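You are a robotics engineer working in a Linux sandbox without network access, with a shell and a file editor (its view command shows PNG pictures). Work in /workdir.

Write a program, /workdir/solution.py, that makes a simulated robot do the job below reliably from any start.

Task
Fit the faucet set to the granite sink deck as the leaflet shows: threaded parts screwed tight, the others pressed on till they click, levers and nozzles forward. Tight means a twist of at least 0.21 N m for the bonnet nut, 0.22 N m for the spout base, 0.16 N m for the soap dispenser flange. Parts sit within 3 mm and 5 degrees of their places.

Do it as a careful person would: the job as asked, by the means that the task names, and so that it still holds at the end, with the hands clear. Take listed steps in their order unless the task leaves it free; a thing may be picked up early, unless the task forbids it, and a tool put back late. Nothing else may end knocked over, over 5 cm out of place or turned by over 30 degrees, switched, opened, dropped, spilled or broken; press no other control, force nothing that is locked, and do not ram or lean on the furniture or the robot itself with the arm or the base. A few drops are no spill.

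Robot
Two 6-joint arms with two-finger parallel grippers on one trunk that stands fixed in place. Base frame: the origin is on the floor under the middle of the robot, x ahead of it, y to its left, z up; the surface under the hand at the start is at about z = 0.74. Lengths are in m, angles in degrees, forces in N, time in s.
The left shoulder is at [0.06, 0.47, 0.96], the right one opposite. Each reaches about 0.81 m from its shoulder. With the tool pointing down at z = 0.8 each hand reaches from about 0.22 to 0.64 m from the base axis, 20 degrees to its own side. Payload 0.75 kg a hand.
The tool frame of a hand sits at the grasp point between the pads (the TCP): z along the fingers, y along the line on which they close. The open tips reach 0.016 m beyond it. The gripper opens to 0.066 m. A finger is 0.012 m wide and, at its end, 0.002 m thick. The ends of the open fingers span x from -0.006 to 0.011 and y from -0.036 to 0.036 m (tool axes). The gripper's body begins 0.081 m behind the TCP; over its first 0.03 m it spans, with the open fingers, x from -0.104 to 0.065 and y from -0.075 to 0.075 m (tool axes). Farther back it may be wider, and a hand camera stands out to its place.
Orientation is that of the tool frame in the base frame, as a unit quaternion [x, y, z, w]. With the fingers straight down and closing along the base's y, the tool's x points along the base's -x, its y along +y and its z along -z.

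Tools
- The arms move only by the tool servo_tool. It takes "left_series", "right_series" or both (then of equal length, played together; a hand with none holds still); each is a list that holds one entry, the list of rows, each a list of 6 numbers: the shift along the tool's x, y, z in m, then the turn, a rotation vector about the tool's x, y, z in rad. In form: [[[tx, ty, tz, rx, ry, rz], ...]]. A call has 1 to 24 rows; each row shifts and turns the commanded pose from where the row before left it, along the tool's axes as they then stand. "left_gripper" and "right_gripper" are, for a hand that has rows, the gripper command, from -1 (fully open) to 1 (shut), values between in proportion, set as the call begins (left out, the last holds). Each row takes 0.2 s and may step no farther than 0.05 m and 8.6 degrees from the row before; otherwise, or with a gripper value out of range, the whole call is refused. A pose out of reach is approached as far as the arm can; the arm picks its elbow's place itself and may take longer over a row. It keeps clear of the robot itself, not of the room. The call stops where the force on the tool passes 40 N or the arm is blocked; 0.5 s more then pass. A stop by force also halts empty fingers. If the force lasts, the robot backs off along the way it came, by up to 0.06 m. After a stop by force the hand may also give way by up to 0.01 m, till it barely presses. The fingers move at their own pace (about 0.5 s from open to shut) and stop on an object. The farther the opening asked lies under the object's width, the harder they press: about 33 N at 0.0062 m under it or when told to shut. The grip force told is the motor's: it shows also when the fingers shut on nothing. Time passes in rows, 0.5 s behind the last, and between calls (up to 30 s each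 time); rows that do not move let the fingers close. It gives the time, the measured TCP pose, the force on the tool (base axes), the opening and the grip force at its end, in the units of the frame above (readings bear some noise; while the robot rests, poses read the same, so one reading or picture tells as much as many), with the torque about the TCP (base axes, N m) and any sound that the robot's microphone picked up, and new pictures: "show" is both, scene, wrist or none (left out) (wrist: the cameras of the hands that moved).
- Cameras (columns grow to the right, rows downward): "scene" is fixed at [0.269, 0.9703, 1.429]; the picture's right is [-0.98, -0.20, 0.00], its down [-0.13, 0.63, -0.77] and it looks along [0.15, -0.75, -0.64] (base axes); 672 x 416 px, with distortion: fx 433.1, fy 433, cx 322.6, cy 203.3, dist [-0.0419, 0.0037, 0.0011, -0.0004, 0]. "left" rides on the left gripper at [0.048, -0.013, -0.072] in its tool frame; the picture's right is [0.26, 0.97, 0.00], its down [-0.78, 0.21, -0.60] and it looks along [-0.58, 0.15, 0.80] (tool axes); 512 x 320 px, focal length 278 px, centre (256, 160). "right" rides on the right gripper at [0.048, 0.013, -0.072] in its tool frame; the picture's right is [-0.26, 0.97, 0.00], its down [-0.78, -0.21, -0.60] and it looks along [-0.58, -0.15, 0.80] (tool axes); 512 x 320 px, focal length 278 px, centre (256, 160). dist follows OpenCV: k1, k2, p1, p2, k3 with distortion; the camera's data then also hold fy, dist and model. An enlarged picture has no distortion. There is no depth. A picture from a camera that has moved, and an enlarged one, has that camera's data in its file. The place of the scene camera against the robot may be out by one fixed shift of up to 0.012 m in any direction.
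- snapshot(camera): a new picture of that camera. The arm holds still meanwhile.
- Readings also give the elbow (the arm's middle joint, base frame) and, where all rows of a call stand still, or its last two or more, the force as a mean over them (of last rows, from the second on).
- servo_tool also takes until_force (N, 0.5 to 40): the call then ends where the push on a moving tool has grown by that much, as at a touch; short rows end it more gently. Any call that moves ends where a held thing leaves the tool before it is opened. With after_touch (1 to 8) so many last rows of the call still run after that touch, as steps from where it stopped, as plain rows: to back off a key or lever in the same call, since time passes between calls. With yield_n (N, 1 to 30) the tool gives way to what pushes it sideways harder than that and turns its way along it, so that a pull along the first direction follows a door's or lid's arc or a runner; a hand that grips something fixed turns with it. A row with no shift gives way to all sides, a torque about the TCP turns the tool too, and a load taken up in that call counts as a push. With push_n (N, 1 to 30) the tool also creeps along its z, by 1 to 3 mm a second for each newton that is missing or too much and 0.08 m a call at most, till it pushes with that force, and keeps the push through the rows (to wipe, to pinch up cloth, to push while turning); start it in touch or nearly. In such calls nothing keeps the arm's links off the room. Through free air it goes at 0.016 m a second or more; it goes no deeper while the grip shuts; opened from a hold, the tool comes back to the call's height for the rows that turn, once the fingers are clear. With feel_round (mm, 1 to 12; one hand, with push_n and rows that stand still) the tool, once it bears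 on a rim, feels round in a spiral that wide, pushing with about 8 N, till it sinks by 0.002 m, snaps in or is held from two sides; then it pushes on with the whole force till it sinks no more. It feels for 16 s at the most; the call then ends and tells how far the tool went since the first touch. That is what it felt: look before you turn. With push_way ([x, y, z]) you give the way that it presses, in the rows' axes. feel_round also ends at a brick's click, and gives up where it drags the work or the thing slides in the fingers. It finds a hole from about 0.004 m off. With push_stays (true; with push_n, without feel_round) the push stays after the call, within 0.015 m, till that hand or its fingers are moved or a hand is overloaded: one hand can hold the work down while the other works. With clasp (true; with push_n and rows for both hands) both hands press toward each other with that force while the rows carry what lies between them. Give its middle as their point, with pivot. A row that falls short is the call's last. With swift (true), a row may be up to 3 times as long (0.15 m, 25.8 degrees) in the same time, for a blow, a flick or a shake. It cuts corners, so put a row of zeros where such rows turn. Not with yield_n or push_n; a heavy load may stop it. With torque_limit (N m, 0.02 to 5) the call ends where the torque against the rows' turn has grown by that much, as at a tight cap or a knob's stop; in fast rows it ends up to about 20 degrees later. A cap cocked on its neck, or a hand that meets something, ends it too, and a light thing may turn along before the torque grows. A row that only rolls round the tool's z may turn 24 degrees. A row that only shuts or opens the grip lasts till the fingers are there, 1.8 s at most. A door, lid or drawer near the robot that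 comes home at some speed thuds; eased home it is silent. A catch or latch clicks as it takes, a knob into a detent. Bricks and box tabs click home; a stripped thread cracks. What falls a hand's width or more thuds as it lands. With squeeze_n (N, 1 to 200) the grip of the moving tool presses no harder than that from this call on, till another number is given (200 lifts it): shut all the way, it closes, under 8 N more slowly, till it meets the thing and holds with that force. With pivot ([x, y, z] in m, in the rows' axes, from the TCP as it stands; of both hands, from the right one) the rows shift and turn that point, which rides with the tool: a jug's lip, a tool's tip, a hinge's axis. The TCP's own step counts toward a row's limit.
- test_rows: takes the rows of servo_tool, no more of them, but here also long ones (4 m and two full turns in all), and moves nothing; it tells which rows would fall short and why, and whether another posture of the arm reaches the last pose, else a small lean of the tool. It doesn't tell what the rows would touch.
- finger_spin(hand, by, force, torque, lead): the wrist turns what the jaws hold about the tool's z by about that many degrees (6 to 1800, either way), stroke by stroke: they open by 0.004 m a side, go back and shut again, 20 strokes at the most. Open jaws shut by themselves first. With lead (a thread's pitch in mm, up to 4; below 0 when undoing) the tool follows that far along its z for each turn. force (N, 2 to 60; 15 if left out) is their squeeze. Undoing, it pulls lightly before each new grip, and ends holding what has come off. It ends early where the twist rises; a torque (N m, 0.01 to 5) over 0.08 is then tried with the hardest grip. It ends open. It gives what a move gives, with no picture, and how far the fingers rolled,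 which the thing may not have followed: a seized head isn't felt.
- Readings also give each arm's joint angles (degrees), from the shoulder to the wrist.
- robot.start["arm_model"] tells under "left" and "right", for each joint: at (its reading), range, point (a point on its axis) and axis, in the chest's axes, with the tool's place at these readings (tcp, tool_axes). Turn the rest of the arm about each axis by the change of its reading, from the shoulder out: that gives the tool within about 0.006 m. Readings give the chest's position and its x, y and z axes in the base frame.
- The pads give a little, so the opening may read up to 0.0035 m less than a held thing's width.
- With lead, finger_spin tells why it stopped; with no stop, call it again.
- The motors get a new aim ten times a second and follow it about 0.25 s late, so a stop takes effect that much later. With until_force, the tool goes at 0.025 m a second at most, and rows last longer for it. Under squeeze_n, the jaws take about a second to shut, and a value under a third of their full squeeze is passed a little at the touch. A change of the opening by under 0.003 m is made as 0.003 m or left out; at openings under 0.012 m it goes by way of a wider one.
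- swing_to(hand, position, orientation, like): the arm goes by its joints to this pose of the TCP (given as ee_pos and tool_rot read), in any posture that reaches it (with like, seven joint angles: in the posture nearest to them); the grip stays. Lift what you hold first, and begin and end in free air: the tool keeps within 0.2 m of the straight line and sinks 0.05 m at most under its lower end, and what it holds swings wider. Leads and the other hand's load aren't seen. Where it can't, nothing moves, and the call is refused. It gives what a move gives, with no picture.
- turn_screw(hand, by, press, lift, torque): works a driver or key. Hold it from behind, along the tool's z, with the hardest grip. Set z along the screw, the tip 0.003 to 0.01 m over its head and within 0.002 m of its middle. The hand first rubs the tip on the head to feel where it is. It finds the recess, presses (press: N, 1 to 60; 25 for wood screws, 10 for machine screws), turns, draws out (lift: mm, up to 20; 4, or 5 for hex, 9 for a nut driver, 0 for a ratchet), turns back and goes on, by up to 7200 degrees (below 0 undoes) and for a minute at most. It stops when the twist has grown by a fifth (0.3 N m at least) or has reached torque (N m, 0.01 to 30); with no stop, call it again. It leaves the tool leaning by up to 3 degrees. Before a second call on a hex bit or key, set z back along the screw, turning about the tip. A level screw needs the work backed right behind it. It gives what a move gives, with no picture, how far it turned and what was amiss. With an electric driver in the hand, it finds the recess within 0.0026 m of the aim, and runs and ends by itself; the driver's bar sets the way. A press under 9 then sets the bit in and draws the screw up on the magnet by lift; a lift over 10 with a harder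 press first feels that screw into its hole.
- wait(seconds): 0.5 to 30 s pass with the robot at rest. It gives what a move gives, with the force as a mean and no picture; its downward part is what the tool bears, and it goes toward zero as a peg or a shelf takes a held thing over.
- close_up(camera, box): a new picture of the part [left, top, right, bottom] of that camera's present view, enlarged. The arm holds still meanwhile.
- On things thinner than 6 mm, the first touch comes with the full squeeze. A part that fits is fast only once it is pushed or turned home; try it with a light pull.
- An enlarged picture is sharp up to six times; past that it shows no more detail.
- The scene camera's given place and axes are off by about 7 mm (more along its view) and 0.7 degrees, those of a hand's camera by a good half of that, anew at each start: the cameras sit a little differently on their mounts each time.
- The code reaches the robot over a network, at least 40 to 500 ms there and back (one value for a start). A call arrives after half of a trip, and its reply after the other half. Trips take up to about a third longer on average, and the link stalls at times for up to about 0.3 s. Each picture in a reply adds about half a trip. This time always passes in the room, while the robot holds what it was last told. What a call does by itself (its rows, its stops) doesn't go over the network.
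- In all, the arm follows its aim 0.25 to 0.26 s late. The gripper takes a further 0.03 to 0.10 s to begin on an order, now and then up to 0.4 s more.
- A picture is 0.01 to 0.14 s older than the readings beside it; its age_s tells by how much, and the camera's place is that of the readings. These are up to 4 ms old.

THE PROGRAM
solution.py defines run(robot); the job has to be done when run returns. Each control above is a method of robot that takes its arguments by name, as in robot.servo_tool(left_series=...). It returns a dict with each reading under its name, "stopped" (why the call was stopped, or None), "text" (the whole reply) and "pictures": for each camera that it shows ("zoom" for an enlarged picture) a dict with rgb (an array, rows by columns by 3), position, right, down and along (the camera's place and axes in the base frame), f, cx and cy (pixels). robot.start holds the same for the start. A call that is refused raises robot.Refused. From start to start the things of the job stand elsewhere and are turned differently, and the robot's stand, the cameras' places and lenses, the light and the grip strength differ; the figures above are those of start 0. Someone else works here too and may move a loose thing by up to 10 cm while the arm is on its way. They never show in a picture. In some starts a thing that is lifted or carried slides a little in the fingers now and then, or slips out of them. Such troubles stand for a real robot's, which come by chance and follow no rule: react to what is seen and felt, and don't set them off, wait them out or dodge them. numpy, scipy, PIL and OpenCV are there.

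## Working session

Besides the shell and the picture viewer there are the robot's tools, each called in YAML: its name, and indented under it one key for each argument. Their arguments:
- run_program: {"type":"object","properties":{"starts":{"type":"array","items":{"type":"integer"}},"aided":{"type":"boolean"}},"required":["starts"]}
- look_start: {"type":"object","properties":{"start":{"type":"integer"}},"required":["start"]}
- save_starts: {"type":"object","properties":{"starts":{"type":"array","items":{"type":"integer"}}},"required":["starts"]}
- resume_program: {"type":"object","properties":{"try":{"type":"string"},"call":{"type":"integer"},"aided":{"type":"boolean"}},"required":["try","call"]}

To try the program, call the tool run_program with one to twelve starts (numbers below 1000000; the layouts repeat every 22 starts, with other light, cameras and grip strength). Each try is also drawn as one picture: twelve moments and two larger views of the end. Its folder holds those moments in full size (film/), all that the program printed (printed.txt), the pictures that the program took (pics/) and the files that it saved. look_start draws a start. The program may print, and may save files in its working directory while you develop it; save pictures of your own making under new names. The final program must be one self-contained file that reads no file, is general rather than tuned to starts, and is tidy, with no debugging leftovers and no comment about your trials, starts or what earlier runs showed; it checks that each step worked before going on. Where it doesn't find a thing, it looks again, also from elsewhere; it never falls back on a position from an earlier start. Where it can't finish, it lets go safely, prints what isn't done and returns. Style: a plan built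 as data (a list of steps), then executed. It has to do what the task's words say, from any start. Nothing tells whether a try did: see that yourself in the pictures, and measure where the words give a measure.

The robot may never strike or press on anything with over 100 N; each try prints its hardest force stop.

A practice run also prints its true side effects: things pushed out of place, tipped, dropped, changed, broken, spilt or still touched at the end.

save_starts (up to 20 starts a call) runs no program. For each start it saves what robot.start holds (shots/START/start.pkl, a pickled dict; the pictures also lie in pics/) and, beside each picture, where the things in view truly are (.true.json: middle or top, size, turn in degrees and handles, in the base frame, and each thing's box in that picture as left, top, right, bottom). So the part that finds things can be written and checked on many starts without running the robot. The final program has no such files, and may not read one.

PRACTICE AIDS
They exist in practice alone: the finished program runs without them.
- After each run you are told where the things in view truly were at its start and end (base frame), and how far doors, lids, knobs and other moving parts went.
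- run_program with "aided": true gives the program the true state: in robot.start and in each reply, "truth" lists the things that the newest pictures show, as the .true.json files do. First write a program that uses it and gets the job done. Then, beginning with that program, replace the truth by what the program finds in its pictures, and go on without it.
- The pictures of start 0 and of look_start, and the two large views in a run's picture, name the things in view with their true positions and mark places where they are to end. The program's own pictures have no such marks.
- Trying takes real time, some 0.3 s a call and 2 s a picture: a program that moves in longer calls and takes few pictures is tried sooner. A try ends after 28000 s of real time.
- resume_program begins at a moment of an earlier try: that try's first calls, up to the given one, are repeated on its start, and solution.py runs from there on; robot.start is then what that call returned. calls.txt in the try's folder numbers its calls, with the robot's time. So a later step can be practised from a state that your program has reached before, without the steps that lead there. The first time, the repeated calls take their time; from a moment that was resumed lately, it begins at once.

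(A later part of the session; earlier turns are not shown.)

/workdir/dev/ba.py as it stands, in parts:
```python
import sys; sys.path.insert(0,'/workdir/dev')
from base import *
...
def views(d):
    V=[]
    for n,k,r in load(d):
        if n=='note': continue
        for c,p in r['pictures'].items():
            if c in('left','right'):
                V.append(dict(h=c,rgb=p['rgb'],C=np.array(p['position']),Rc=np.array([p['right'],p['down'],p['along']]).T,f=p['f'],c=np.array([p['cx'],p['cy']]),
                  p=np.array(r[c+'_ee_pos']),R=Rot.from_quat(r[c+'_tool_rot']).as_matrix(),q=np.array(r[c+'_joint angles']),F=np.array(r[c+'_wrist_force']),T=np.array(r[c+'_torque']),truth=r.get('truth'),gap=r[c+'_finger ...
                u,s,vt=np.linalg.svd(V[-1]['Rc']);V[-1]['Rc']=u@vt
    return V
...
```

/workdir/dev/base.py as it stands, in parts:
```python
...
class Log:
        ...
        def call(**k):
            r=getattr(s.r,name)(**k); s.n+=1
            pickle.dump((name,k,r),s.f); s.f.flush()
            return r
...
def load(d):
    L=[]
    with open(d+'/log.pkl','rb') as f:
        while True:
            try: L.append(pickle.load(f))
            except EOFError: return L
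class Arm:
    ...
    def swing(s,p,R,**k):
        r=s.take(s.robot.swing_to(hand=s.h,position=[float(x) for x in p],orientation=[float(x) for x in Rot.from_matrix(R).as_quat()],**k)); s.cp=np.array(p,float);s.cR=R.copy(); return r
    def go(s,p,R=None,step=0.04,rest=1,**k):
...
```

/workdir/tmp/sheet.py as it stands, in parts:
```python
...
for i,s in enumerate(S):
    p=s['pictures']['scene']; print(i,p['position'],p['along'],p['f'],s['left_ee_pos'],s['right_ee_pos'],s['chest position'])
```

```bash
mkdir -p /workdir/src; cd /workdir; cat > src/00_head.py <<'E'
"""Fits the faucet set to the granite sink deck.

The robot first calibrates both arms and hand cameras from overlapping pictures of the table, and finds
the deck and the parts by matching shape models to those pictures. It then works through PLAN. Each part
is looked at again, grasped with a tool tilt that can reach its station, measured in the fingers, pressed
or screwed home, and checked. Lengths are in m and angles in rad, unless a name says otherwise.
"""
import itertools
import math
from dataclasses import dataclass, field

import cv2
import numpy as np
from scipy import ndimage
from scipy.optimize import linear_sum_assignment
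from scipy.spatial.transform import Rotation

MM = 0.001
DEG = math.pi / 180
UP = np.array([0.0, 0.0, 1.0])


class Failed(Exception):
    """A step did not work."""


# ---------------------------------------------------------------- poses (4 x 4 matrices)

def turn(axis, angle):
    """Pose that turns about x (0), y (1) or z (2); the angle may be an array."""
    angle = np.asarray(angle, float)
    pose = np.broadcast_to(np.eye(4), angle.shape + (4, 4)).copy()
    i, j = (axis + 1) % 3, (axis + 2) % 3
    pose[..., i, i] = pose[..., j, j] = np.cos(angle)
    pose[..., j, i] = np.sin(angle)
    pose[..., i, j] = -np.sin(angle)
    return pose


def shift(x=0.0, y=0.0, z=0.0):
    offset = np.stack(np.broadcast_arrays(x, y, z), -1)
    pose = np.broadcast_to(np.eye(4), offset.shape[:-1] + (4, 4)).copy()
    pose[..., :3, 3] = offset
    return pose


def from_step(step):
    """Pose from six numbers: a shift and a rotation vector."""
    pose = shift(*step[:3])
    pose[:3, :3] = Rotation.from_rotvec(step[3:]).as_matrix()
    return pose


def to_step(pose):
    return np.r_[pose[:3, 3], Rotation.from_matrix(pose[:3, :3]).as_rotvec()]


def inverse(pose):
    return np.linalg.inv(pose)


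def apply(pose, points):
    return points @ np.swapaxes(pose[..., :3, :3], -1, -2) + pose[..., None, :3, 3]


def unit(vectors):
    return vectors / np.maximum(np.linalg.norm(vectors, axis=-1, keepdims=True), 1e-12)


def wrap(angle, period=2 * math.pi):
    return (angle + period / 2) % period - period / 2


def heading(pose):
    return math.atan2(pose[1, 0], pose[0, 0])


def angle_between(a, b):
    return math.acos(np.clip(unit(a) @ unit(b), -1, 1))


def hand_down(yaw, tilt):
    """Tool orientation: fingers down, then leaning by tilt so that they point along the bearing yaw."""
    return turn(2, yaw) @ turn(1, math.pi - np.asarray(tilt))
E
cat > src/10_arm.py <<'E'
# ---------------------------------------------------------------- arms

GRIP_OPEN = 0.066
STILL = [0.0] * 6


class Arm:
    """One arm. Joint vectors are true angles: the readings plus the calibrated offsets and sag."""

    def __init__(self, robot, name):
        self.robot, self.name = robot, name
        self.side = 1 if name == "left" else -1
        model = robot.start["arm_model"][name]
        self.used = [i for i, (low, high) in enumerate(model["range"]) if high > low]
        self.signs = np.array([-self.side, 1, 1, -self.side, 1, -self.side])
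        self.limits = np.radians(model["range"])[self.used] + np.array([5, -5]) * DEG
        shoulder, elbow, wrist = np.array(model["point"])[self.used][[1, 2, 4]]
        self.shoulder = shoulder + robot.start["chest position"]
        self.upper = np.linalg.norm(elbow - shoulder)
        self.fore = np.linalg.norm(wrist - elbow)
        self.hand = np.linalg.norm(model["tcp"] - wrist)
        self.crank = angle_between(elbow - shoulder, UP) - model["at"][self.used[1]] * DEG
        self.errors = np.zeros(len(ERROR_SPREAD))
        self.note(robot.start)
        self.aim = self.chain(self.read)[-1]
        self.aim_known = False
        self.grip = -1.0

    # -- kinematics

    def chain(self, q):
        """Frames of the six joints and of the tool; q may be an array of joint vectors."""
        q = np.moveaxis(np.asarray(q), -1, 0)
        base = shift(*self.shoulder) @ turn(2, q[0])
        upper = base @ turn(1, q[1])
        elbow = upper @ shift(self.upper * math.sin(self.crank), 0, self.upper * math.cos(self.crank)) @ turn(1, q[2])
        fore = elbow @ shift(z=self.fore) @ turn(2, q[3])
        wrist = fore @ turn(1, q[4])
        roll = wrist @ turn(2, q[5])
        return base, upper, elbow, fore, wrist, roll, roll @ shift(z=self.hand)

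    def solve(self, tool, near=None):
        """Joint angles for tool poses (NaN where out of reach), with the wrist posture closest to near."""
        wrist = tool[..., :3, 3] - self.hand * tool[..., :3, 2] - self.shoulder
        cosine = ((wrist ** 2).sum(-1) - self.upper ** 2 - self.fore ** 2) / (2 * self.upper * self.fore)
        bend = np.arccos(np.where(np.abs(cosine) <= 1, cosine, np.nan))
        bearing = np.arctan2(wrist[..., 1], wrist[..., 0])
        lean = (np.arctan2(np.hypot(wrist[..., 0], wrist[..., 1]), wrist[..., 2])
                - np.arctan2(self.fore * np.sin(bend), self.upper + self.fore * np.cos(bend)))
        rest = turn(1, -lean - bend) @ turn(2, -bearing) @ tool
        q = np.stack([bearing, lean - self.crank, bend + self.crank, np.arctan2(rest[..., 1, 2], rest[..., 0, 2]),
                      np.arccos(np.clip(rest[..., 2, 2], -1, 1)), np.arctan2(rest[..., 2, 1], -rest[..., 2, 0])], -1)
        flipped = wrap(q * [1, 1, 1, 1, -1, 1] + [0, 0, 0, math.pi, 0, math.pi])
        if near is None:
            flip = np.abs(q[..., 3]) > 115 * DEG
        else:
            flip = np.abs(wrap(flipped - near)[..., 3]) < np.abs(wrap(q - near)[..., 3])
        return np.where(flip[..., None], flipped, q)

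    def comfortable(self, q):
        """Within the joint limits, and away from the stretched elbow and the straight wrist."""
        inside = ((q > self.limits[:, 0]) & (q < self.limits[:, 1])).all(-1)
        return inside & (q[..., 2] > self.crank + 18 * DEG) & (q[..., 2] < 155 * DEG) & (np.abs(q[..., 4]) > 14 * DEG)

    def axes(self, q):
        frames = self.chain(q)
        return (np.array([frame[:3, 3] for frame in frames[:6]]),
                np.array([frame[:3, k] for frame, k in zip(frames, (2, 1, 1, 2, 1, 2))]), frames[-1])

    def loads(self, q):
        """Rough torque of the arm's own weight on each joint (N m)."""
        pivots, axes, tool = self.axes(q)
        weights = [(1, (pivots[1] + pivots[2]) / 2, 8.0), (2, (pivots[2] + pivots[4]) / 2, 8.0),
                   (5, pivots[4] + 0.09 * tool[:3, 2] - 0.01 * tool[:3, 0], 9.0)]
        return np.array([sum(axes[j] @ np.cross(middle - pivots[j], -weight * UP)
                             for link, middle, weight in weights if link >= j) for j in range(6)])

    def reading_error(self, read):
        loads = self.loads(read)
        return self.errors[:6] + self.errors[6:12] * loads + self.errors[12:18] * np.tanh(loads / 0.05)

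    @property
    def q(self):
        return self.read + self.reading_error(self.read)

    @property
    def pose(self):
        return self.chain(self.q)[-1]

    # -- motion

    def note(self, reply):
        """Takes over the readings of a reply."""
        self.reply = reply
        tool = shift(*reply[self.name + "_ee_pos"])
        tool[:3, :3] = Rotation.from_quat(reply[self.name + "_tool_rot"]).as_matrix()
        coarse = np.radians(reply[self.name + "_joint angles"])[self.used] * self.signs
        pivots, axes, rough = self.axes(coarse)
        moves = np.cross(axes, rough[:3, 3] - pivots).T
        self.read = coarse + moves.T @ np.linalg.solve(moves @ moves.T + 0.01 * np.eye(3), tool[:3, 3] - rough[:3, 3])
        self.force = np.array(reply.get(self.name + "_mean force", reply[self.name + "_wrist_force"]))
        self.torque = np.array(reply[self.name + "_torque"])
        self.gap = reply[self.name + "_finger_gap"]
        return reply

    def aim_for(self, q):
        """The pose to command so that the soft joints, coming from above, settle at q."""
        read = q - self.reading_error(q - self.errors[:6])
        return self.chain(read + (np.array([0, 0.4, 0.2, 0, 0, 0]) - self.loads(q) * [0, 0.1, 0.1, 0.5, 0.5, 0]) * DEG)[-1]

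    def play(self, aims, rest=2, **options):
        """Sends commanded poses as rows; the options go with the last call."""
        rows = [to_step(inverse(a) @ b).tolist() for a, b in zip([self.aim] + aims, aims)] + [STILL] * rest
        for first in range(-(-len(rows) % 24), len(rows), 24):
            last = first + 24 >= len(rows)
            extra = options if last else {}
            reply = self.note(self.robot.servo_tool(**{self.name + "_series": [rows[max(first, 0):first + 24]],
                                                       self.name + "_gripper": self.grip}, **extra))
            if reply["stopped"] or "out of reach" in reply["text"]:
                self.aim, self.aim_known = self.aim_for(self.q), False
                return reply
        self.aim = aims[-1] if aims else self.aim
        return reply

    def follow(self, path, pace=1.0, **options):
        """Moves through joint vectors, joint by joint in straight lines."""
        aims, start = [], self.solve(self.aim, self.read)
        if np.isnan(start).any():
            start = self.read
        for q in path:
            end = self.solve(self.aim_for(q), q)
            for count in itertools.count(1):
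                leg = self.chain(np.linspace(start, end, count + 1))[-1]
                steps = np.array([to_step(step) for step in inverse(leg[:-1]) @ leg[1:]])
                if (np.linalg.norm(steps[:, :3], axis=1).max() < 0.044 * pace
                        and np.linalg.norm(steps[:, 3:], axis=1).max() < 8 * DEG * pace):
                    break
            aims += list(leg[1:])
            start = end
        return self.play(aims, **options)

    def swing(self, q):
        """Goes to q by the joints, which also makes the commanded pose known again."""
        aim = self.aim_for(q)
        like = np.zeros(7)
        like[self.used] = np.degrees(q * self.signs)
        self.note(self.robot.swing_to(hand=self.name, position=aim[:3, 3].tolist(), like=like.tolist(),
                                      orientation=Rotation.from_matrix(aim[:3, :3]).as_quat().tolist()))
        self.aim, self.aim_known = aim, True

    def set_gap(self, gap):
        self.grip = float(np.clip(1 - 2 * gap / GRIP_OPEN, -1, 1))
E
cat > src/20_view.py <<'E'
# ---------------------------------------------------------------- pictures and self-calibration

# Unknown errors of one arm and their likely size: joint offsets, sag under load, play, camera shift and turn.
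ERROR_SPREAD = np.r_[np.array([3, 3, 3, 4, 4, 4]) * DEG, np.array([1e-3, 0.1, 0.1, 0.2, 0.2, 1e-3]) * DEG,
                     np.array([1e-3, 0.1, 1e-3, 0.1, 0.1, 0.1]) * DEG, [3 * MM] * 3, [0.5 * DEG] * 3]


class View:
    """A picture from a hand camera, with the camera's true place."""

    def __init__(self, arm, picture):
        self.arm, self.read, self.gap = arm, arm.read.copy(), arm.gap
        self.rgb = np.ascontiguousarray(picture["rgb"])
        self.focal = picture["f"]
        self.centre = np.array([picture["cx"], picture["cy"]]) - 0.5
        self.size = np.array(self.rgb.shape[1::-1])
        given = shift(*picture["position"])
        given[:3, :3] = Rotation.from_matrix(np.array([picture[k] for k in ("right", "down", "along")]).T).as_matrix()
        self.mount = inverse(arm.chain(self.read)[-1]) @ given
        self.locate()

    def locate(self):
        """Places the camera by the arm's present calibration."""
        self.q = self.read + self.arm.reading_error(self.read)
        self.tool = self.arm.chain(self.q)[-1]
        self.pose = self.tool @ self.mount @ from_step(self.arm.errors[18:])
        self.eye = self.pose[:3, 3]

    def project(self, points):
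        """Pixels and depths of points."""
        local = (points - self.eye) @ self.pose[:3, :3]
        depth = np.maximum(local[..., 2], 1e-3)
        return local[..., :2] / depth[..., None] * self.focal + self.centre, depth

    def rays(self, pixels):
        flat = (pixels - self.centre) / self.focal
        return np.concatenate([flat, np.ones_like(flat[..., :1])], -1) @ self.pose[:3, :3].T

    def sensitivity(self):
        """Shift and turn of the camera for a unit of each error of its arm (6 x errors)."""
        pivots, axes, _ = self.arm.axes(self.q)
        joints = np.vstack([np.cross(axes, self.eye - pivots).T, axes.T])
        loads = self.arm.loads(self.read)
        return np.hstack([joints, joints * loads, joints * np.tanh(loads / 0.05), np.kron(np.eye(2), self.pose[:3, :3])])


class Calibration:
    """Finds the errors of both arms by bundle adjustment of the features that their pictures share."""

    def __init__(self, arms):
        self.arms, self.views, self.features, self.links = arms, [], [], []
        self.sift = cv2.SIFT_create(900, contrastThreshold=0.02, enable_precise_upscale=True)
        self.points = np.zeros((0, 3))

    def add(self, view):
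        spots, marks = self.sift.detectAndCompute(cv2.cvtColor(view.rgb, cv2.COLOR_RGB2GRAY), view.clear.astype(np.uint8))
        if len(spots) < 20:
            return
        flat = (np.array([spot.pt for spot in spots]) - view.centre) / view.focal
        marks = np.sqrt(marks / marks.sum(1, keepdims=True))
        for index, (other, (other_flat, other_marks)) in enumerate(zip(self.views, self.features)):
            if view.pose[:3, 2] @ other.pose[:3, 2] < 0.6 or np.linalg.norm(view.eye - other.eye) > 0.4:
                continue
            likeness = marks @ other_marks.T
            best = likeness.argmax(1)
            first, second = np.sqrt(np.maximum(2 + 2 * np.partition(-likeness, 1, axis=1)[:, :2], 0)).T
            mine = np.flatnonzero((first < 0.78 * second) & (likeness.argmax(0)[best] == np.arange(len(best))))
            if len(mine) < 14:
                continue
            _, agree = cv2.findEssentialMat(flat[mine], other_flat[best[mine]], np.eye(3), cv2.RANSAC, 0.999, 0.8 / view.focal)
            if agree is not None and agree.sum() >= 12:
                self.links += [((len(self.views), a), (index, best[a])) for a in mine[agree[:, 0] > 0]]
        self.views.append(view)
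        self.features.append((flat, marks))

    def tracks(self):
        """Lists of (view, feature) that show one point."""
        groups = {}
        for a, b in self.links:
            first, second = groups.setdefault(a, [a]), groups.setdefault(b, [b])
            if first is not second:
                first += second
                groups.update((member, first) for member in second)
        return [group for member, group in groups.items()
                if member == group[0] and len({view for view, _ in group}) == len(group) >= 3]

    def adjust(self, rounds=40):
        """Returns the number of sightings that agree to a pixel."""
        tracks = self.tracks()
        if not tracks:
            return 0
        seen_in = np.array([view for track in tracks for view, _ in track])
        point_of = np.repeat(np.arange(len(tracks)), [len(track) for track in tracks])
        flat = np.array([self.features[view][0][feature] for track in tracks for view, feature in track])
        focal, count, points = self.views[0].focal, len(ERROR_SPREAD), None
        stiffness = np.tile(ERROR_SPREAD, 2) ** -2.0

        def per_point(values):
            return np.add.reduceat(values, np.flatnonzero(np.diff(point_of, prepend=-1)))

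        for step in range(rounds):
            poses = np.array([view.pose for view in self.views])[seen_in]
            eyes, axes = poses[:, :3, 3], poses[:, :3, :3]
            if points is None:
                rays = (axes @ np.c_[flat, np.ones(len(flat))][..., None])[..., 0]
                reach = np.clip((TABLE + 0.04 - eyes[:, 2]) / np.minimum(rays[:, 2], -0.2), 0.1, 0.6)
                points = per_point(eyes + rays * reach[:, None]) / np.bincount(point_of)[:, None]
            offsets = points[point_of] - eyes
            local = (offsets[:, None] @ axes)[:, 0]
            depth = np.maximum(local[:, 2:], 0.03)
            miss = (local[:, :2] / depth - flat) * focal
            distance = np.linalg.norm(miss, axis=1)
            weight = 1 / np.hypot(1, distance / max(0.6, 30 * 0.8 ** step))
            by_point = (np.swapaxes(axes[:, :, :2], 1, 2) - (local[:, :2] / depth)[..., None] * axes[:, None, :, 2])
            by_point *= (focal * weight / depth[:, 0])[:, None, None]
            by_camera = np.concatenate([-by_point, np.cross(by_point, offsets[:, None])], 2)
            effects = np.zeros((len(self.views), 6, 2 * count))
            for effect, view in zip(effects, self.views):
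                first = self.arms.index(view.arm) * count
                effect[:, first:first + count] = view.sensitivity()
            by_error = by_camera @ effects[seen_in]
            miss *= weight[:, None]
            across = np.swapaxes(by_point, 1, 2)
            softness = np.linalg.inv(per_point(across @ by_point) + np.eye(3) * (1 + 1e3 * 0.7 ** step))
            coupling, pull = per_point(across @ by_error), per_point(across @ miss[..., None])
            rows, carried = by_error.reshape(-1, 2 * count), (softness @ coupling).reshape(-1, 2 * count)
            errors = np.concatenate([arm.errors for arm in self.arms])
            change = -np.linalg.solve(rows.T @ rows - coupling.reshape(-1, 2 * count).T @ carried + np.diag(stiffness),
                                      rows.T @ miss.ravel() - carried.T @ pull.ravel() + stiffness * errors)
            points = points - (softness @ (pull + coupling @ change[:, None]))[..., 0]
            for arm, values in zip(self.arms, (errors + change).reshape(2, count)):
                arm.errors = values
            for view in self.views:
                view.locate()
        self.points = points[per_point(1 * (distance < 1)) >= 3]
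        return int((distance < 1).sum())
E
cat > dev/lib.py <<'E'
"""loads src/*.py into one namespace, plus dev helpers"""
import glob,pickle,sys,time,json
for _f in sorted(glob.glob('/workdir/src/*.py')): exec(compile(open(_f).read(),_f,'exec'))
np.set_printoptions(suppress=True, precision=4, linewidth=200)
from PIL import Image
sys.path.insert(0,'/workdir/dev')
from base import Log,load
class Fake:
    def __init__(s,start): s.start=start
def replay(d):
    """arms and views of a logged run"""
    L=load(d);rb=Fake(L[0][2]);arms=[Arm(rb,'left'),Arm(rb,'right')];A={a.name:a for a in arms};V=[];tag=None;cam=None
    for i,(n,k,r) in enumerate(L):
        if n=='note':
            if k=='tag': tag=r
            continue
        if 'left_ee_pos' in r:
            for a in arms: a.note(r)
        for c,p in r['pictures'].items():
            h=k.get('camera') if c=='zoom' else c
            if h in A:
                v=View(A[h],p);v.zoom=c=='zoom';v.tag=tag;v.truth=r.get('truth');v.i=i;V.append(v)
    return arms,V,L
E
cat > src/25_tmp.py <<'E'
TABLE=0.74
def _clear(v):
    m=np.ones((320,512),np.uint8)
    P=np.array([[0,65],[175,65],[165,120],[60,320],[0,320]]);Q=np.array([[325,125],[512,160],[512,320],[350,320]])
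    if v.arm.name=='right': P[:,0]=512-P[:,0];Q[:,0]=512-Q[:,0]
    cv2.fillPoly(m,[P,Q],0);return m>0
View.clear=property(_clear)
E
cat > tmp/a.py <<'E'
import sys; sys.path.insert(0,'dev')
from lib import *
for d in ('runs/006_start1','runs/006_start2'):
  arms,V,L=replay(d)
  print(arms[0].upper,arms[0].fore,arms[0].hand,arms[0].crank/DEG,arms[1].crank/DEG,arms[0].shoulder)
  for sub in (V[2:],V[2::3],V[3::3]):
    for a in arms: a.errors*=0
    t=time.time();c=Calibration(arms)
    for v in sub: v.locate();c.add(v)
    t1=time.time();n=c.adjust();print(len(sub),n,len(c.points),round(t1-t,1),round(time.time()-t1,1))
    for a in arms: print('  ',(a.errors[:18]/DEG).round(2),(a.errors[18:21]*1e3).round(1),(a.errors[21:]/DEG).round(2))
    for v in V: v.locate()
    T=np.array([v.tool[:3,3] for v in V])
    if sub is V[2:] or len(sub)>60: T0=T
    else: print('   tcp diff',((T-T0)*1e3).mean(0).round(2),((T-T0)*1e3).std(0).round(2))
    z=c.points[:,2];h,e=np.histogram(z,np.arange(.72,.83,.001));print('   z peaks',[(round(e[i]+.0005,4),int(h[i])) for i in np.argsort(-h)[:6]])
E
python3 tmp/a.py
```

```text
0.3058307211514239 0.30008753722872267 0.19972208190382956 11.221760664198735 11.240240149954351 [0.06   0.47   0.9602]
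72 10936 1619 30.0 5.4
   [-0.59  0.9   0.06  3.24  2.18  1.3   0.   -0.02 -0.03  0.06 -0.   -0.    0.    0.    0.   -0.05 -0.01 -0.01] [-0.6  0.4  0.3] [-0.1  -0.2  -0.13]
   [ 0.68  0.15  0.26 -0.26 -0.52  1.84  0.    0.01 -0.    0.06  0.1   0.    0.    0.    0.    0.01  0.07  0.05] [ 0.  -0.8  1. ] [ 0.4  -0.59 -0.36]
   z peaks [(np.float64(0.8025), 217), (np.float64(0.8035), 175), (np.float64(0.8015), 104), (np.float64(0.8045), 56), (np.float64(0.8005), 47), (np.float64(0.7995), 22)]
24 3087 599 4.0 1.3
   [-0.59  0.32  0.66  3.33  2.04  1.18  0.    0.01 -0.1   0.02  0.01 -0.    0.    0.    0.   -0.08  0.02 -0.01] [-0.4 -0.1  1.5] [ 0.03 -0.17 -0.04]
   [ 0.76  0.7  -0.29 -0.28 -0.4   1.98  0.   -0.01  0.04 -0.12  0.03 -0.    0.    0.   -0.    0.03  0.01 -0.06] [0.  0.2 0.2] [ 0.41 -0.62 -0.44]
   tcp diff [ 0.05  1.1  -0.08] [0.42 0.37 1.17]
   z peaks [(np.float64(0.8025), 62), (np.float64(0.8015), 46), (np.float64(0.8035), 44), (np.float64(0.8045), 17), (np.float64(0.7795), 13), (np.float64(0.7995), 12)]
24 2931 594 4.0 1.2
   [-0.67  0.96  0.19  3.26  2.15  1.29  0.   -0.04 -0.05  0.2   0.03 -0.    0.    0.    0.    0.01 -0.02 -0.05] [-0.4  0.2  0.3] [-0.19 -0.28 -0.18]
   [ 0.69  0.11  0.19 -0.29 -0.45  1.89  0.    0.    0.05  0.06 -0.1   0.    0.    0.    0.    0.    0.03  0.02] [ 0.1 -1.5  0.8] [ 0.28 -0.61 -0.37]
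   tcp diff [-0.5  -0.38 -0.02] [0.21 0.15 0.14]
   z peaks [(np.float64(0.8025), 70), (np.float64(0.8035), 61), (np.float64(0.8015), 35), (np.float64(0.8045), 21), (np.float64(0.8005), 19), (np.float64(0.7855), 13)]
0.30589485121525006 0.29995689690353844 0.19972052974093574 11.224799553058208 11.233168836322807 [0.06   0.4699 0.96  ]
72 8651 1320 33.7 4.8
   [ 1.23 -0.12 -0.37 -1.66  0.77 -0.01  0.    0.    0.04 -0.05 -0.08  0.    0.   -0.   -0.    0.01 -0.    0.04] [ 2.4 -1.5 -3.4] [ 0.05 -0.12 -0.13]
   [ 2.02 -0.25  0.18 -3.64 -3.29  2.66  0.    0.01  0.03 -0.01  0.13 -0.    0.   -0.    0.    0.04  0.05 -0.06] [-3.  -1.7  2.2] [0.28 0.21 0.22]
   z peaks [(np.float64(0.8085), 212), (np.float64(0.8075), 82), (np.float64(0.8095), 76), (np.float64(0.7815), 27), (np.float64(0.8065), 25), (np.float64(0.7875), 23)]
24 1799 388 4.3 1.0
   [ 1.49 -0.02 -0.22 -1.65  0.51 -0.05  0.   -0.01  0.03 -0.04  0.09 -0.    0.   -0.   -0.    0.01  0.   -0.01] [ 2.3 -3.2 -1.7] [-0.08 -0.1  -0.15]
   [ 2.15 -1.37  1.37 -3.82 -3.64  2.44  0.    0.12 -0.12  0.27 -0.6  -0.    0.   -0.    0.   -0.06 -0.   -0.03] [-3.9 -1.5  6. ] [ 0.55 -0.11  0.08]
   tcp diff [ 0.42  0.22 -0.46] [1.54 0.71 0.75]
   z peaks [(np.float64(0.7805), 14), (np.float64(0.7835), 14), (np.float64(0.8065), 14), (np.float64(0.7885), 14), (np.float64(0.7795), 13), (np.float64(0.7985), 13)]
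24 2762 537 4.5 1.3
   [ 0.95  0.77 -0.71 -1.57  0.61 -0.19  0.   -0.03  0.06  0.09  0.02  0.    0.    0.   -0.    0.04  0.01  0.02] [ 1.3 -1.9 -2.4] [-0.03 -0.05 -0.08]
   [ 1.89 -1.12  0.93 -3.62 -4.07  2.62  0.    0.02  0.22 -0.33  0.08 -0.    0.   -0.    0.    0.08  0.   -0.07] [-3.  -4.8  5.5] [0.22 0.22 0.31]
   tcp diff [-1.32 -2.9  -1.86] [1.17 1.01 1.63]
   z peaks [(np.float64(0.8045), 62), (np.float64(0.8035), 33), (np.float64(0.8055), 31), (np.float64(0.8025), 21), (np.float64(0.7775), 16), (np.float64(0.7785), 14)]
```

```bash
cd /workdir; ls src dev runs
python3 - <<'E'
import pickle,numpy as np
from PIL import Image
S=[pickle.load(open(f'/workdir/shots/{i}/start.pkl','rb')) for i in (1,5,9)]
Image.fromarray(np.vstack([np.hstack([s['pictures'][c]['rgb'] for s in S]) for c in('left','right')])).save('/workdir/tmp/a.png')
E
```

```text
dev:
__pycache__
ba.py
base.py
k2.py
kin.py
lib.py

runs:
002_start1
003_start0
004_start0
005_start1
006_start1
006_start2
007_start1
007_start2
007_start3
008_start2
009_start2

src:
00_head.py
10_arm.py
20_view.py
25_tmp.py
```

View /workdir/tmp/a.png

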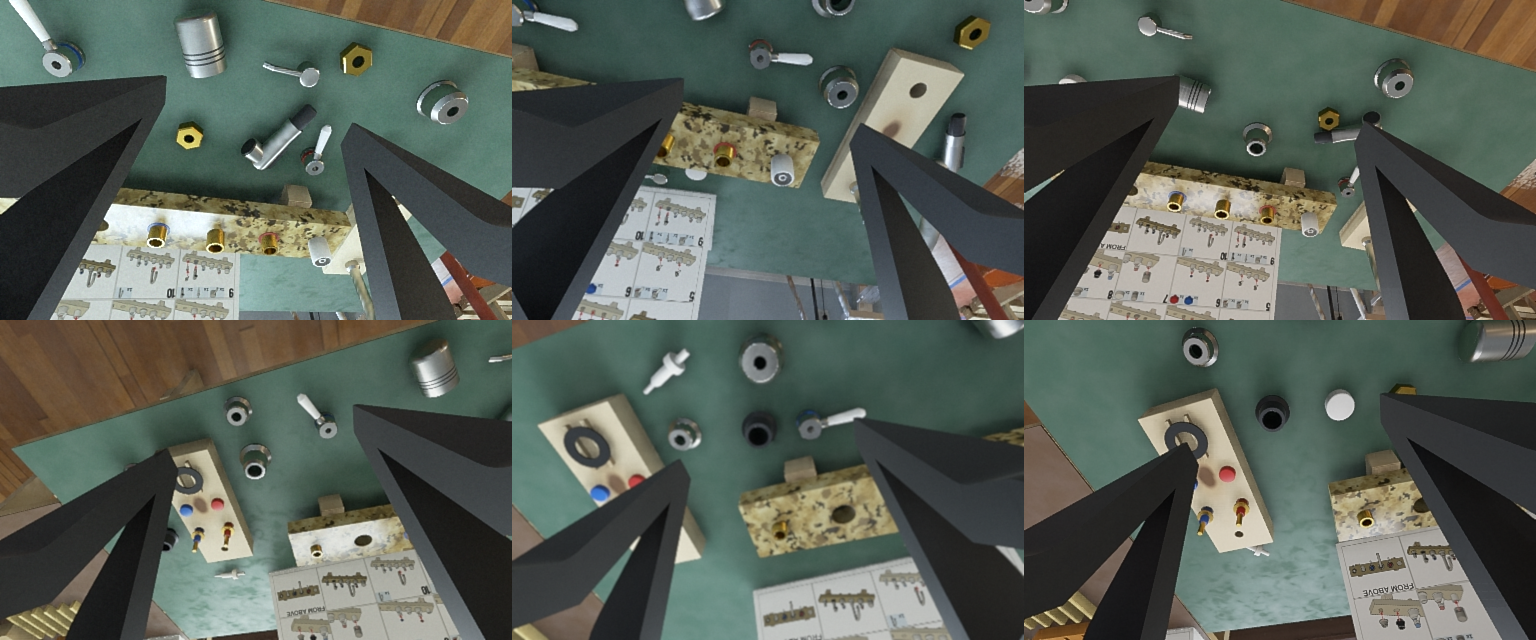

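```bash
cd /workdir; cat > solution.py <<'E'
import sys; sys.path.insert(0,'/workdir/dev')
from lib import *
def run(robot):
    robot=Log(robot); rng=np.random.default_rng(3); out=open('out.txt','w')
    arms=[Arm(robot,'left'),Arm(robot,'right')]
    things={}
    def learn(r):
        for t in r['truth']: things[(t['name'],round(t['centre'][1],2))]=t
    learn(robot.start)
    T={t['name']:t for t in robot.start['truth']};deck=T['granite sink deck'];spout=np.array(T['gooseneck spout']['centre'])
    def park(a): a.follow([a.solve(shift(.22,.55*a.side,1.12)@hand_down(0,0))])
    def safe(a,q):
        for x in np.linspace(a.q,q,12):
            p=a.chain(x)[-1][:3,3]
            if p[2]<.89 or p[0]>deck['centre'][0]-(.04 if p[2]>.98 else .12) or (p[2]<1.03 and np.linalg.norm(p[:2]-spout[:2])<.2): return False
        return True
    def goto(a,q):
        if safe(a,q): a.follow([q],rest=4)
        else:
            up=lambda T:shift(0,0,1.06-T[2,3])@T
            m=a.solve(shift(.3,.25*a.side,1.08)@hand_down(-.5*a.side,0.1))
            a.follow([m,q],rest=4)
    def shot(a):
        r=a.note(robot.servo_tool(**{a.name+'_series':[[STILL]]},show='wrist'));learn(r);return View(a,r['pictures'][a.name])
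    for a in arms: a.swing(a.solve(shift(.22,.55*a.side,1.12)@hand_down(0,0)))
    cal=Calibration(arms);mount={}
    def view_of(a,P,tilt,dist):
        for k in range(400):
            R=hand_down(rng.uniform(-150,150)*DEG,rng.uniform(*tilt)*DEG)@turn(0,rng.uniform(-12,12)*DEG)
            d=R[:3,:3]@unit(np.array([-.48,.13*a.side,.86]) if k%2 else np.array([-.65,.13*a.side,.75]))
            eye=P-d*rng.uniform(*dist);Tt=shift(*(eye-R[:3,:3]@[.048,-.013*a.side,-.072]))@R;q=a.solve(Tt)
            p=Tt[:3,3]
            if a.comfortable(q) and p[2]>.91 and .15<p[0]<deck['centre'][0]-(.05 if p[2]>1 else .14) and p[1]*a.side>-.15 and q[2]<140*DEG and abs(q[0])<100*DEG and (p[2]>1.04 or np.linalg.norm(p[:2]-spout[:2])>.22): return q
    robot.note('tag','cal')
    for a in arms:
        for i in range(26):
            P=np.array([deck['centre'][0]-rng.uniform(0,.1),deck['centre'][1]+rng.uniform(-.25,.25),.78])
            q=view_of(a,P,[(-35,-10),(-10,15),(15,45)][i%3],(.25,.45))
            if q is None: continue
            goto(a,q);cal.add(shot(a))
        park(a)
    print(cal.adjust(),[a.errors for a in arms],file=out)
    u=np.array([math.cos(deck['yaw']*DEG),math.sin(deck['yaw']*DEG),0])
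    jobs=[(t['name'],np.array(t['centre']),max(t['size'])) for t in things.values() if 'deck' not in t['name']]
    jobs+=[(f'station{k}',np.array(deck['centre'])+u*(-.2+.08*k)+[0,0,.025],.07) for k in range(6)]
    print([j[0] for j in jobs],file=out)
    for a in arms:
        for n,P,size in jobs:
            if (P[1]>0.03)!=(a.side>0): continue
            for tilt,dist in(((25,45),(.25,.5)),((10,35),(.22,.4)),((-25,5),(.22,.35))):
                q=view_of(a,P,tilt,dist)
                if q is None: print('no view',n,file=out);continue
                goto(a,q);robot.note('tag','cal');v=shot(a);c,d=v.project(P);h=max(27,.65*size*v.focal/d)
                robot.note('tag',(n,P));box=[int(c[0]-1.6*h),int(c[1]-h),int(c[0]+1.6*h),int(c[1]+h)]
                try: robot.close_up(camera=a.name,box=np.clip(box,0,[512,320,512,320]).tolist())
                except robot.Refused as e: print(e,file=out)
        park(a)
    L,R=arms
    for a,b in((L,R),(R,L)):
        b.follow([b.solve(shift(.33,-.2*a.side,1.08)@hand_down(75*DEG*a.side,55*DEG)@turn(2,0))],rest=3)
        for gap,yaw in((.066,0),(.066,-90),(.066,90),(.066,45),(.02,0),(.0,-45))[:6 if a is L else 2]:
            a.set_gap(gap);a.follow([a.solve(shift(.36,.14*a.side,.98)@hand_down(yaw*DEG*a.side,0))],rest=4)
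            robot.note('tag',('gripper',a.name,a.read.copy(),a.gap));shot(b)
        a.set_gap(.066);park(a);park(b)
    robot.note('things',things)
E
```

```text
(no output)
```

run_program:
  starts: [1]
  aided: true

```text
start 1: the program ran to its end; ended at 716 s after 307 calls; force stops 0; side effects: none; picture: runs/010_start1/film.png
truly, at the start (base frame, m): granite sink deck middle [0.626, 0.106, 0.791], turned -91.0 degrees; red faucet cartridge middle [0.556, -0.235, 0.796], turned -91.0 degrees; handle escutcheon middle [0.396, 0.408, 0.758], turned 118.0 degrees; blue faucet cartridge middle [0.555, -0.291, 0.796], turned -91.0 degrees; handle escutcheon middle [0.435, -0.36, 0.758], turned -175.0 degrees; spout gasket middle [0.439, -0.26, 0.787], turned -91.0 degrees; soap pump middle [0.735, -0.301, 0.748], turned -171.0 degrees; side sprayer middle [0.478, 0.211, 0.754], turned -79.0 degrees; bonnet nut middle [0.366, 0.273, 0.748], turned -64.0 degrees; hot lever handle middle [0.489, 0.269, 0.756], turned -88.0 degrees; red index button middle [0.5, -0.233, 0.779], turned -91.0 degrees; bonnet nut middle [0.501, 0.094, 0.748], turned 143.0 degrees; cold lever handle middle [0.4, -0.049, 0.756], turned -63.0 degrees; blue index button middle [0.499, -0.289, 0.779], turned -91.0 degrees; spout base middle [0.455, -0.155, 0.76], turned 161.0 degrees; gooseneck spout middle [0.676, 0.423, 0.848], turned -90.0 degrees
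truly, at the end (base frame, m): granite sink deck middle [0.626, 0.106, 0.791], turned -91.0 degrees; red faucet cartridge middle [0.556, -0.235, 0.796], turned -91.0 degrees; handle escutcheon middle [0.396, 0.408, 0.758], turned 118.0 degrees; blue faucet cartridge middle [0.555, -0.291, 0.796], turned -91.0 degrees; handle escutcheon middle [0.435, -0.36, 0.758], turned -175.0 degrees; spout gasket middle [0.439, -0.26, 0.787], turned -91.0 degrees; soap pump middle [0.735, -0.301, 0.748], turned -171.0 degrees; side sprayer middle [0.478, 0.211, 0.754], turned -79.0 degrees; bonnet nut middle [0.366, 0.273, 0.748], turned -64.0 degrees; hot lever handle middle [0.489, 0.269, 0.756], turned -88.0 degrees; red index button middle [0.5, -0.233, 0.779], turned -91.0 degrees; bonnet nut middle [0.501, 0.094, 0.748], turned 143.0 degrees; cold lever handle middle [0.4, -0.049, 0.756], turned -63.0 degrees; blue index button middle [0.499, -0.289, 0.779], turned -91.0 degrees; spout base middle [0.455, -0.155, 0.76], turned 161.0 degrees; gooseneck spout middle [0.676, 0.423, 0.848], turned -90.0 degrees
```

```bash
cd /workdir; cat $(ls -d runs/* | tail -1)/out.txt
```

```text
7104 [array([-0.0096,  0.0195,  0.0025,  0.0563,  0.0374,  0.0227,  0.    , -0.0006, -0.0015,  0.0021,  0.0018, -0.    ,  0.    ,  0.    ,  0.    , -0.0003, -0.0002, -0.0007, -0.    ,  0.0007,  0.0001,
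       -0.0013, -0.0054, -0.0017]), array([ 0.0107,  0.0109, -0.0016, -0.0044, -0.0066,  0.0329,  0.    , -0.0002,  0.0002,  0.0028, -0.0002,  0.    ,  0.    ,  0.    , -0.    , -0.0002,  0.0015,  0.0006, -0.0006, -0.0011,  0.0005,
        0.005 , -0.0091, -0.0062])]
['red faucet cartridge', 'handle escutcheon', 'blue faucet cartridge', 'handle escutcheon', 'spout gasket', 'soap pump', 'side sprayer', 'bonnet nut', 'hot lever handle', 'red index button', 'bonnet nut', 'cold lever handle', 'blue index button', 'spout base', 'gooseneck spout', 'station0', 'station1', 'station2', 'station3', 'station4', 'station5']
no view soap pump
no view soap pump
```

```bash
cd /workdir; ls; ls runs dev src; wc -l src/*.py dev/*.py
```

```text
dev
pics
runs
shots
solution.py
src
start0
tmp
dev:
__pycache__
ba.py
base.py
k2.py
kin.py
lib.py

runs:
002_start1
003_start0
004_start0
005_start1
006_start1
006_start2
007_start1
007_start2
007_start3
008_start2
009_start2
010_start1

src:
00_head.py
10_arm.py
20_view.py
25_tmp.py
   84 src/00_head.py
  152 src/10_arm.py
  136 src/20_view.py
    7 src/25_tmp.py
   74 dev/ba.py
   48 dev/base.py
   31 dev/k2.py
   20 dev/kin.py
   23 dev/lib.py
  575 total
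```

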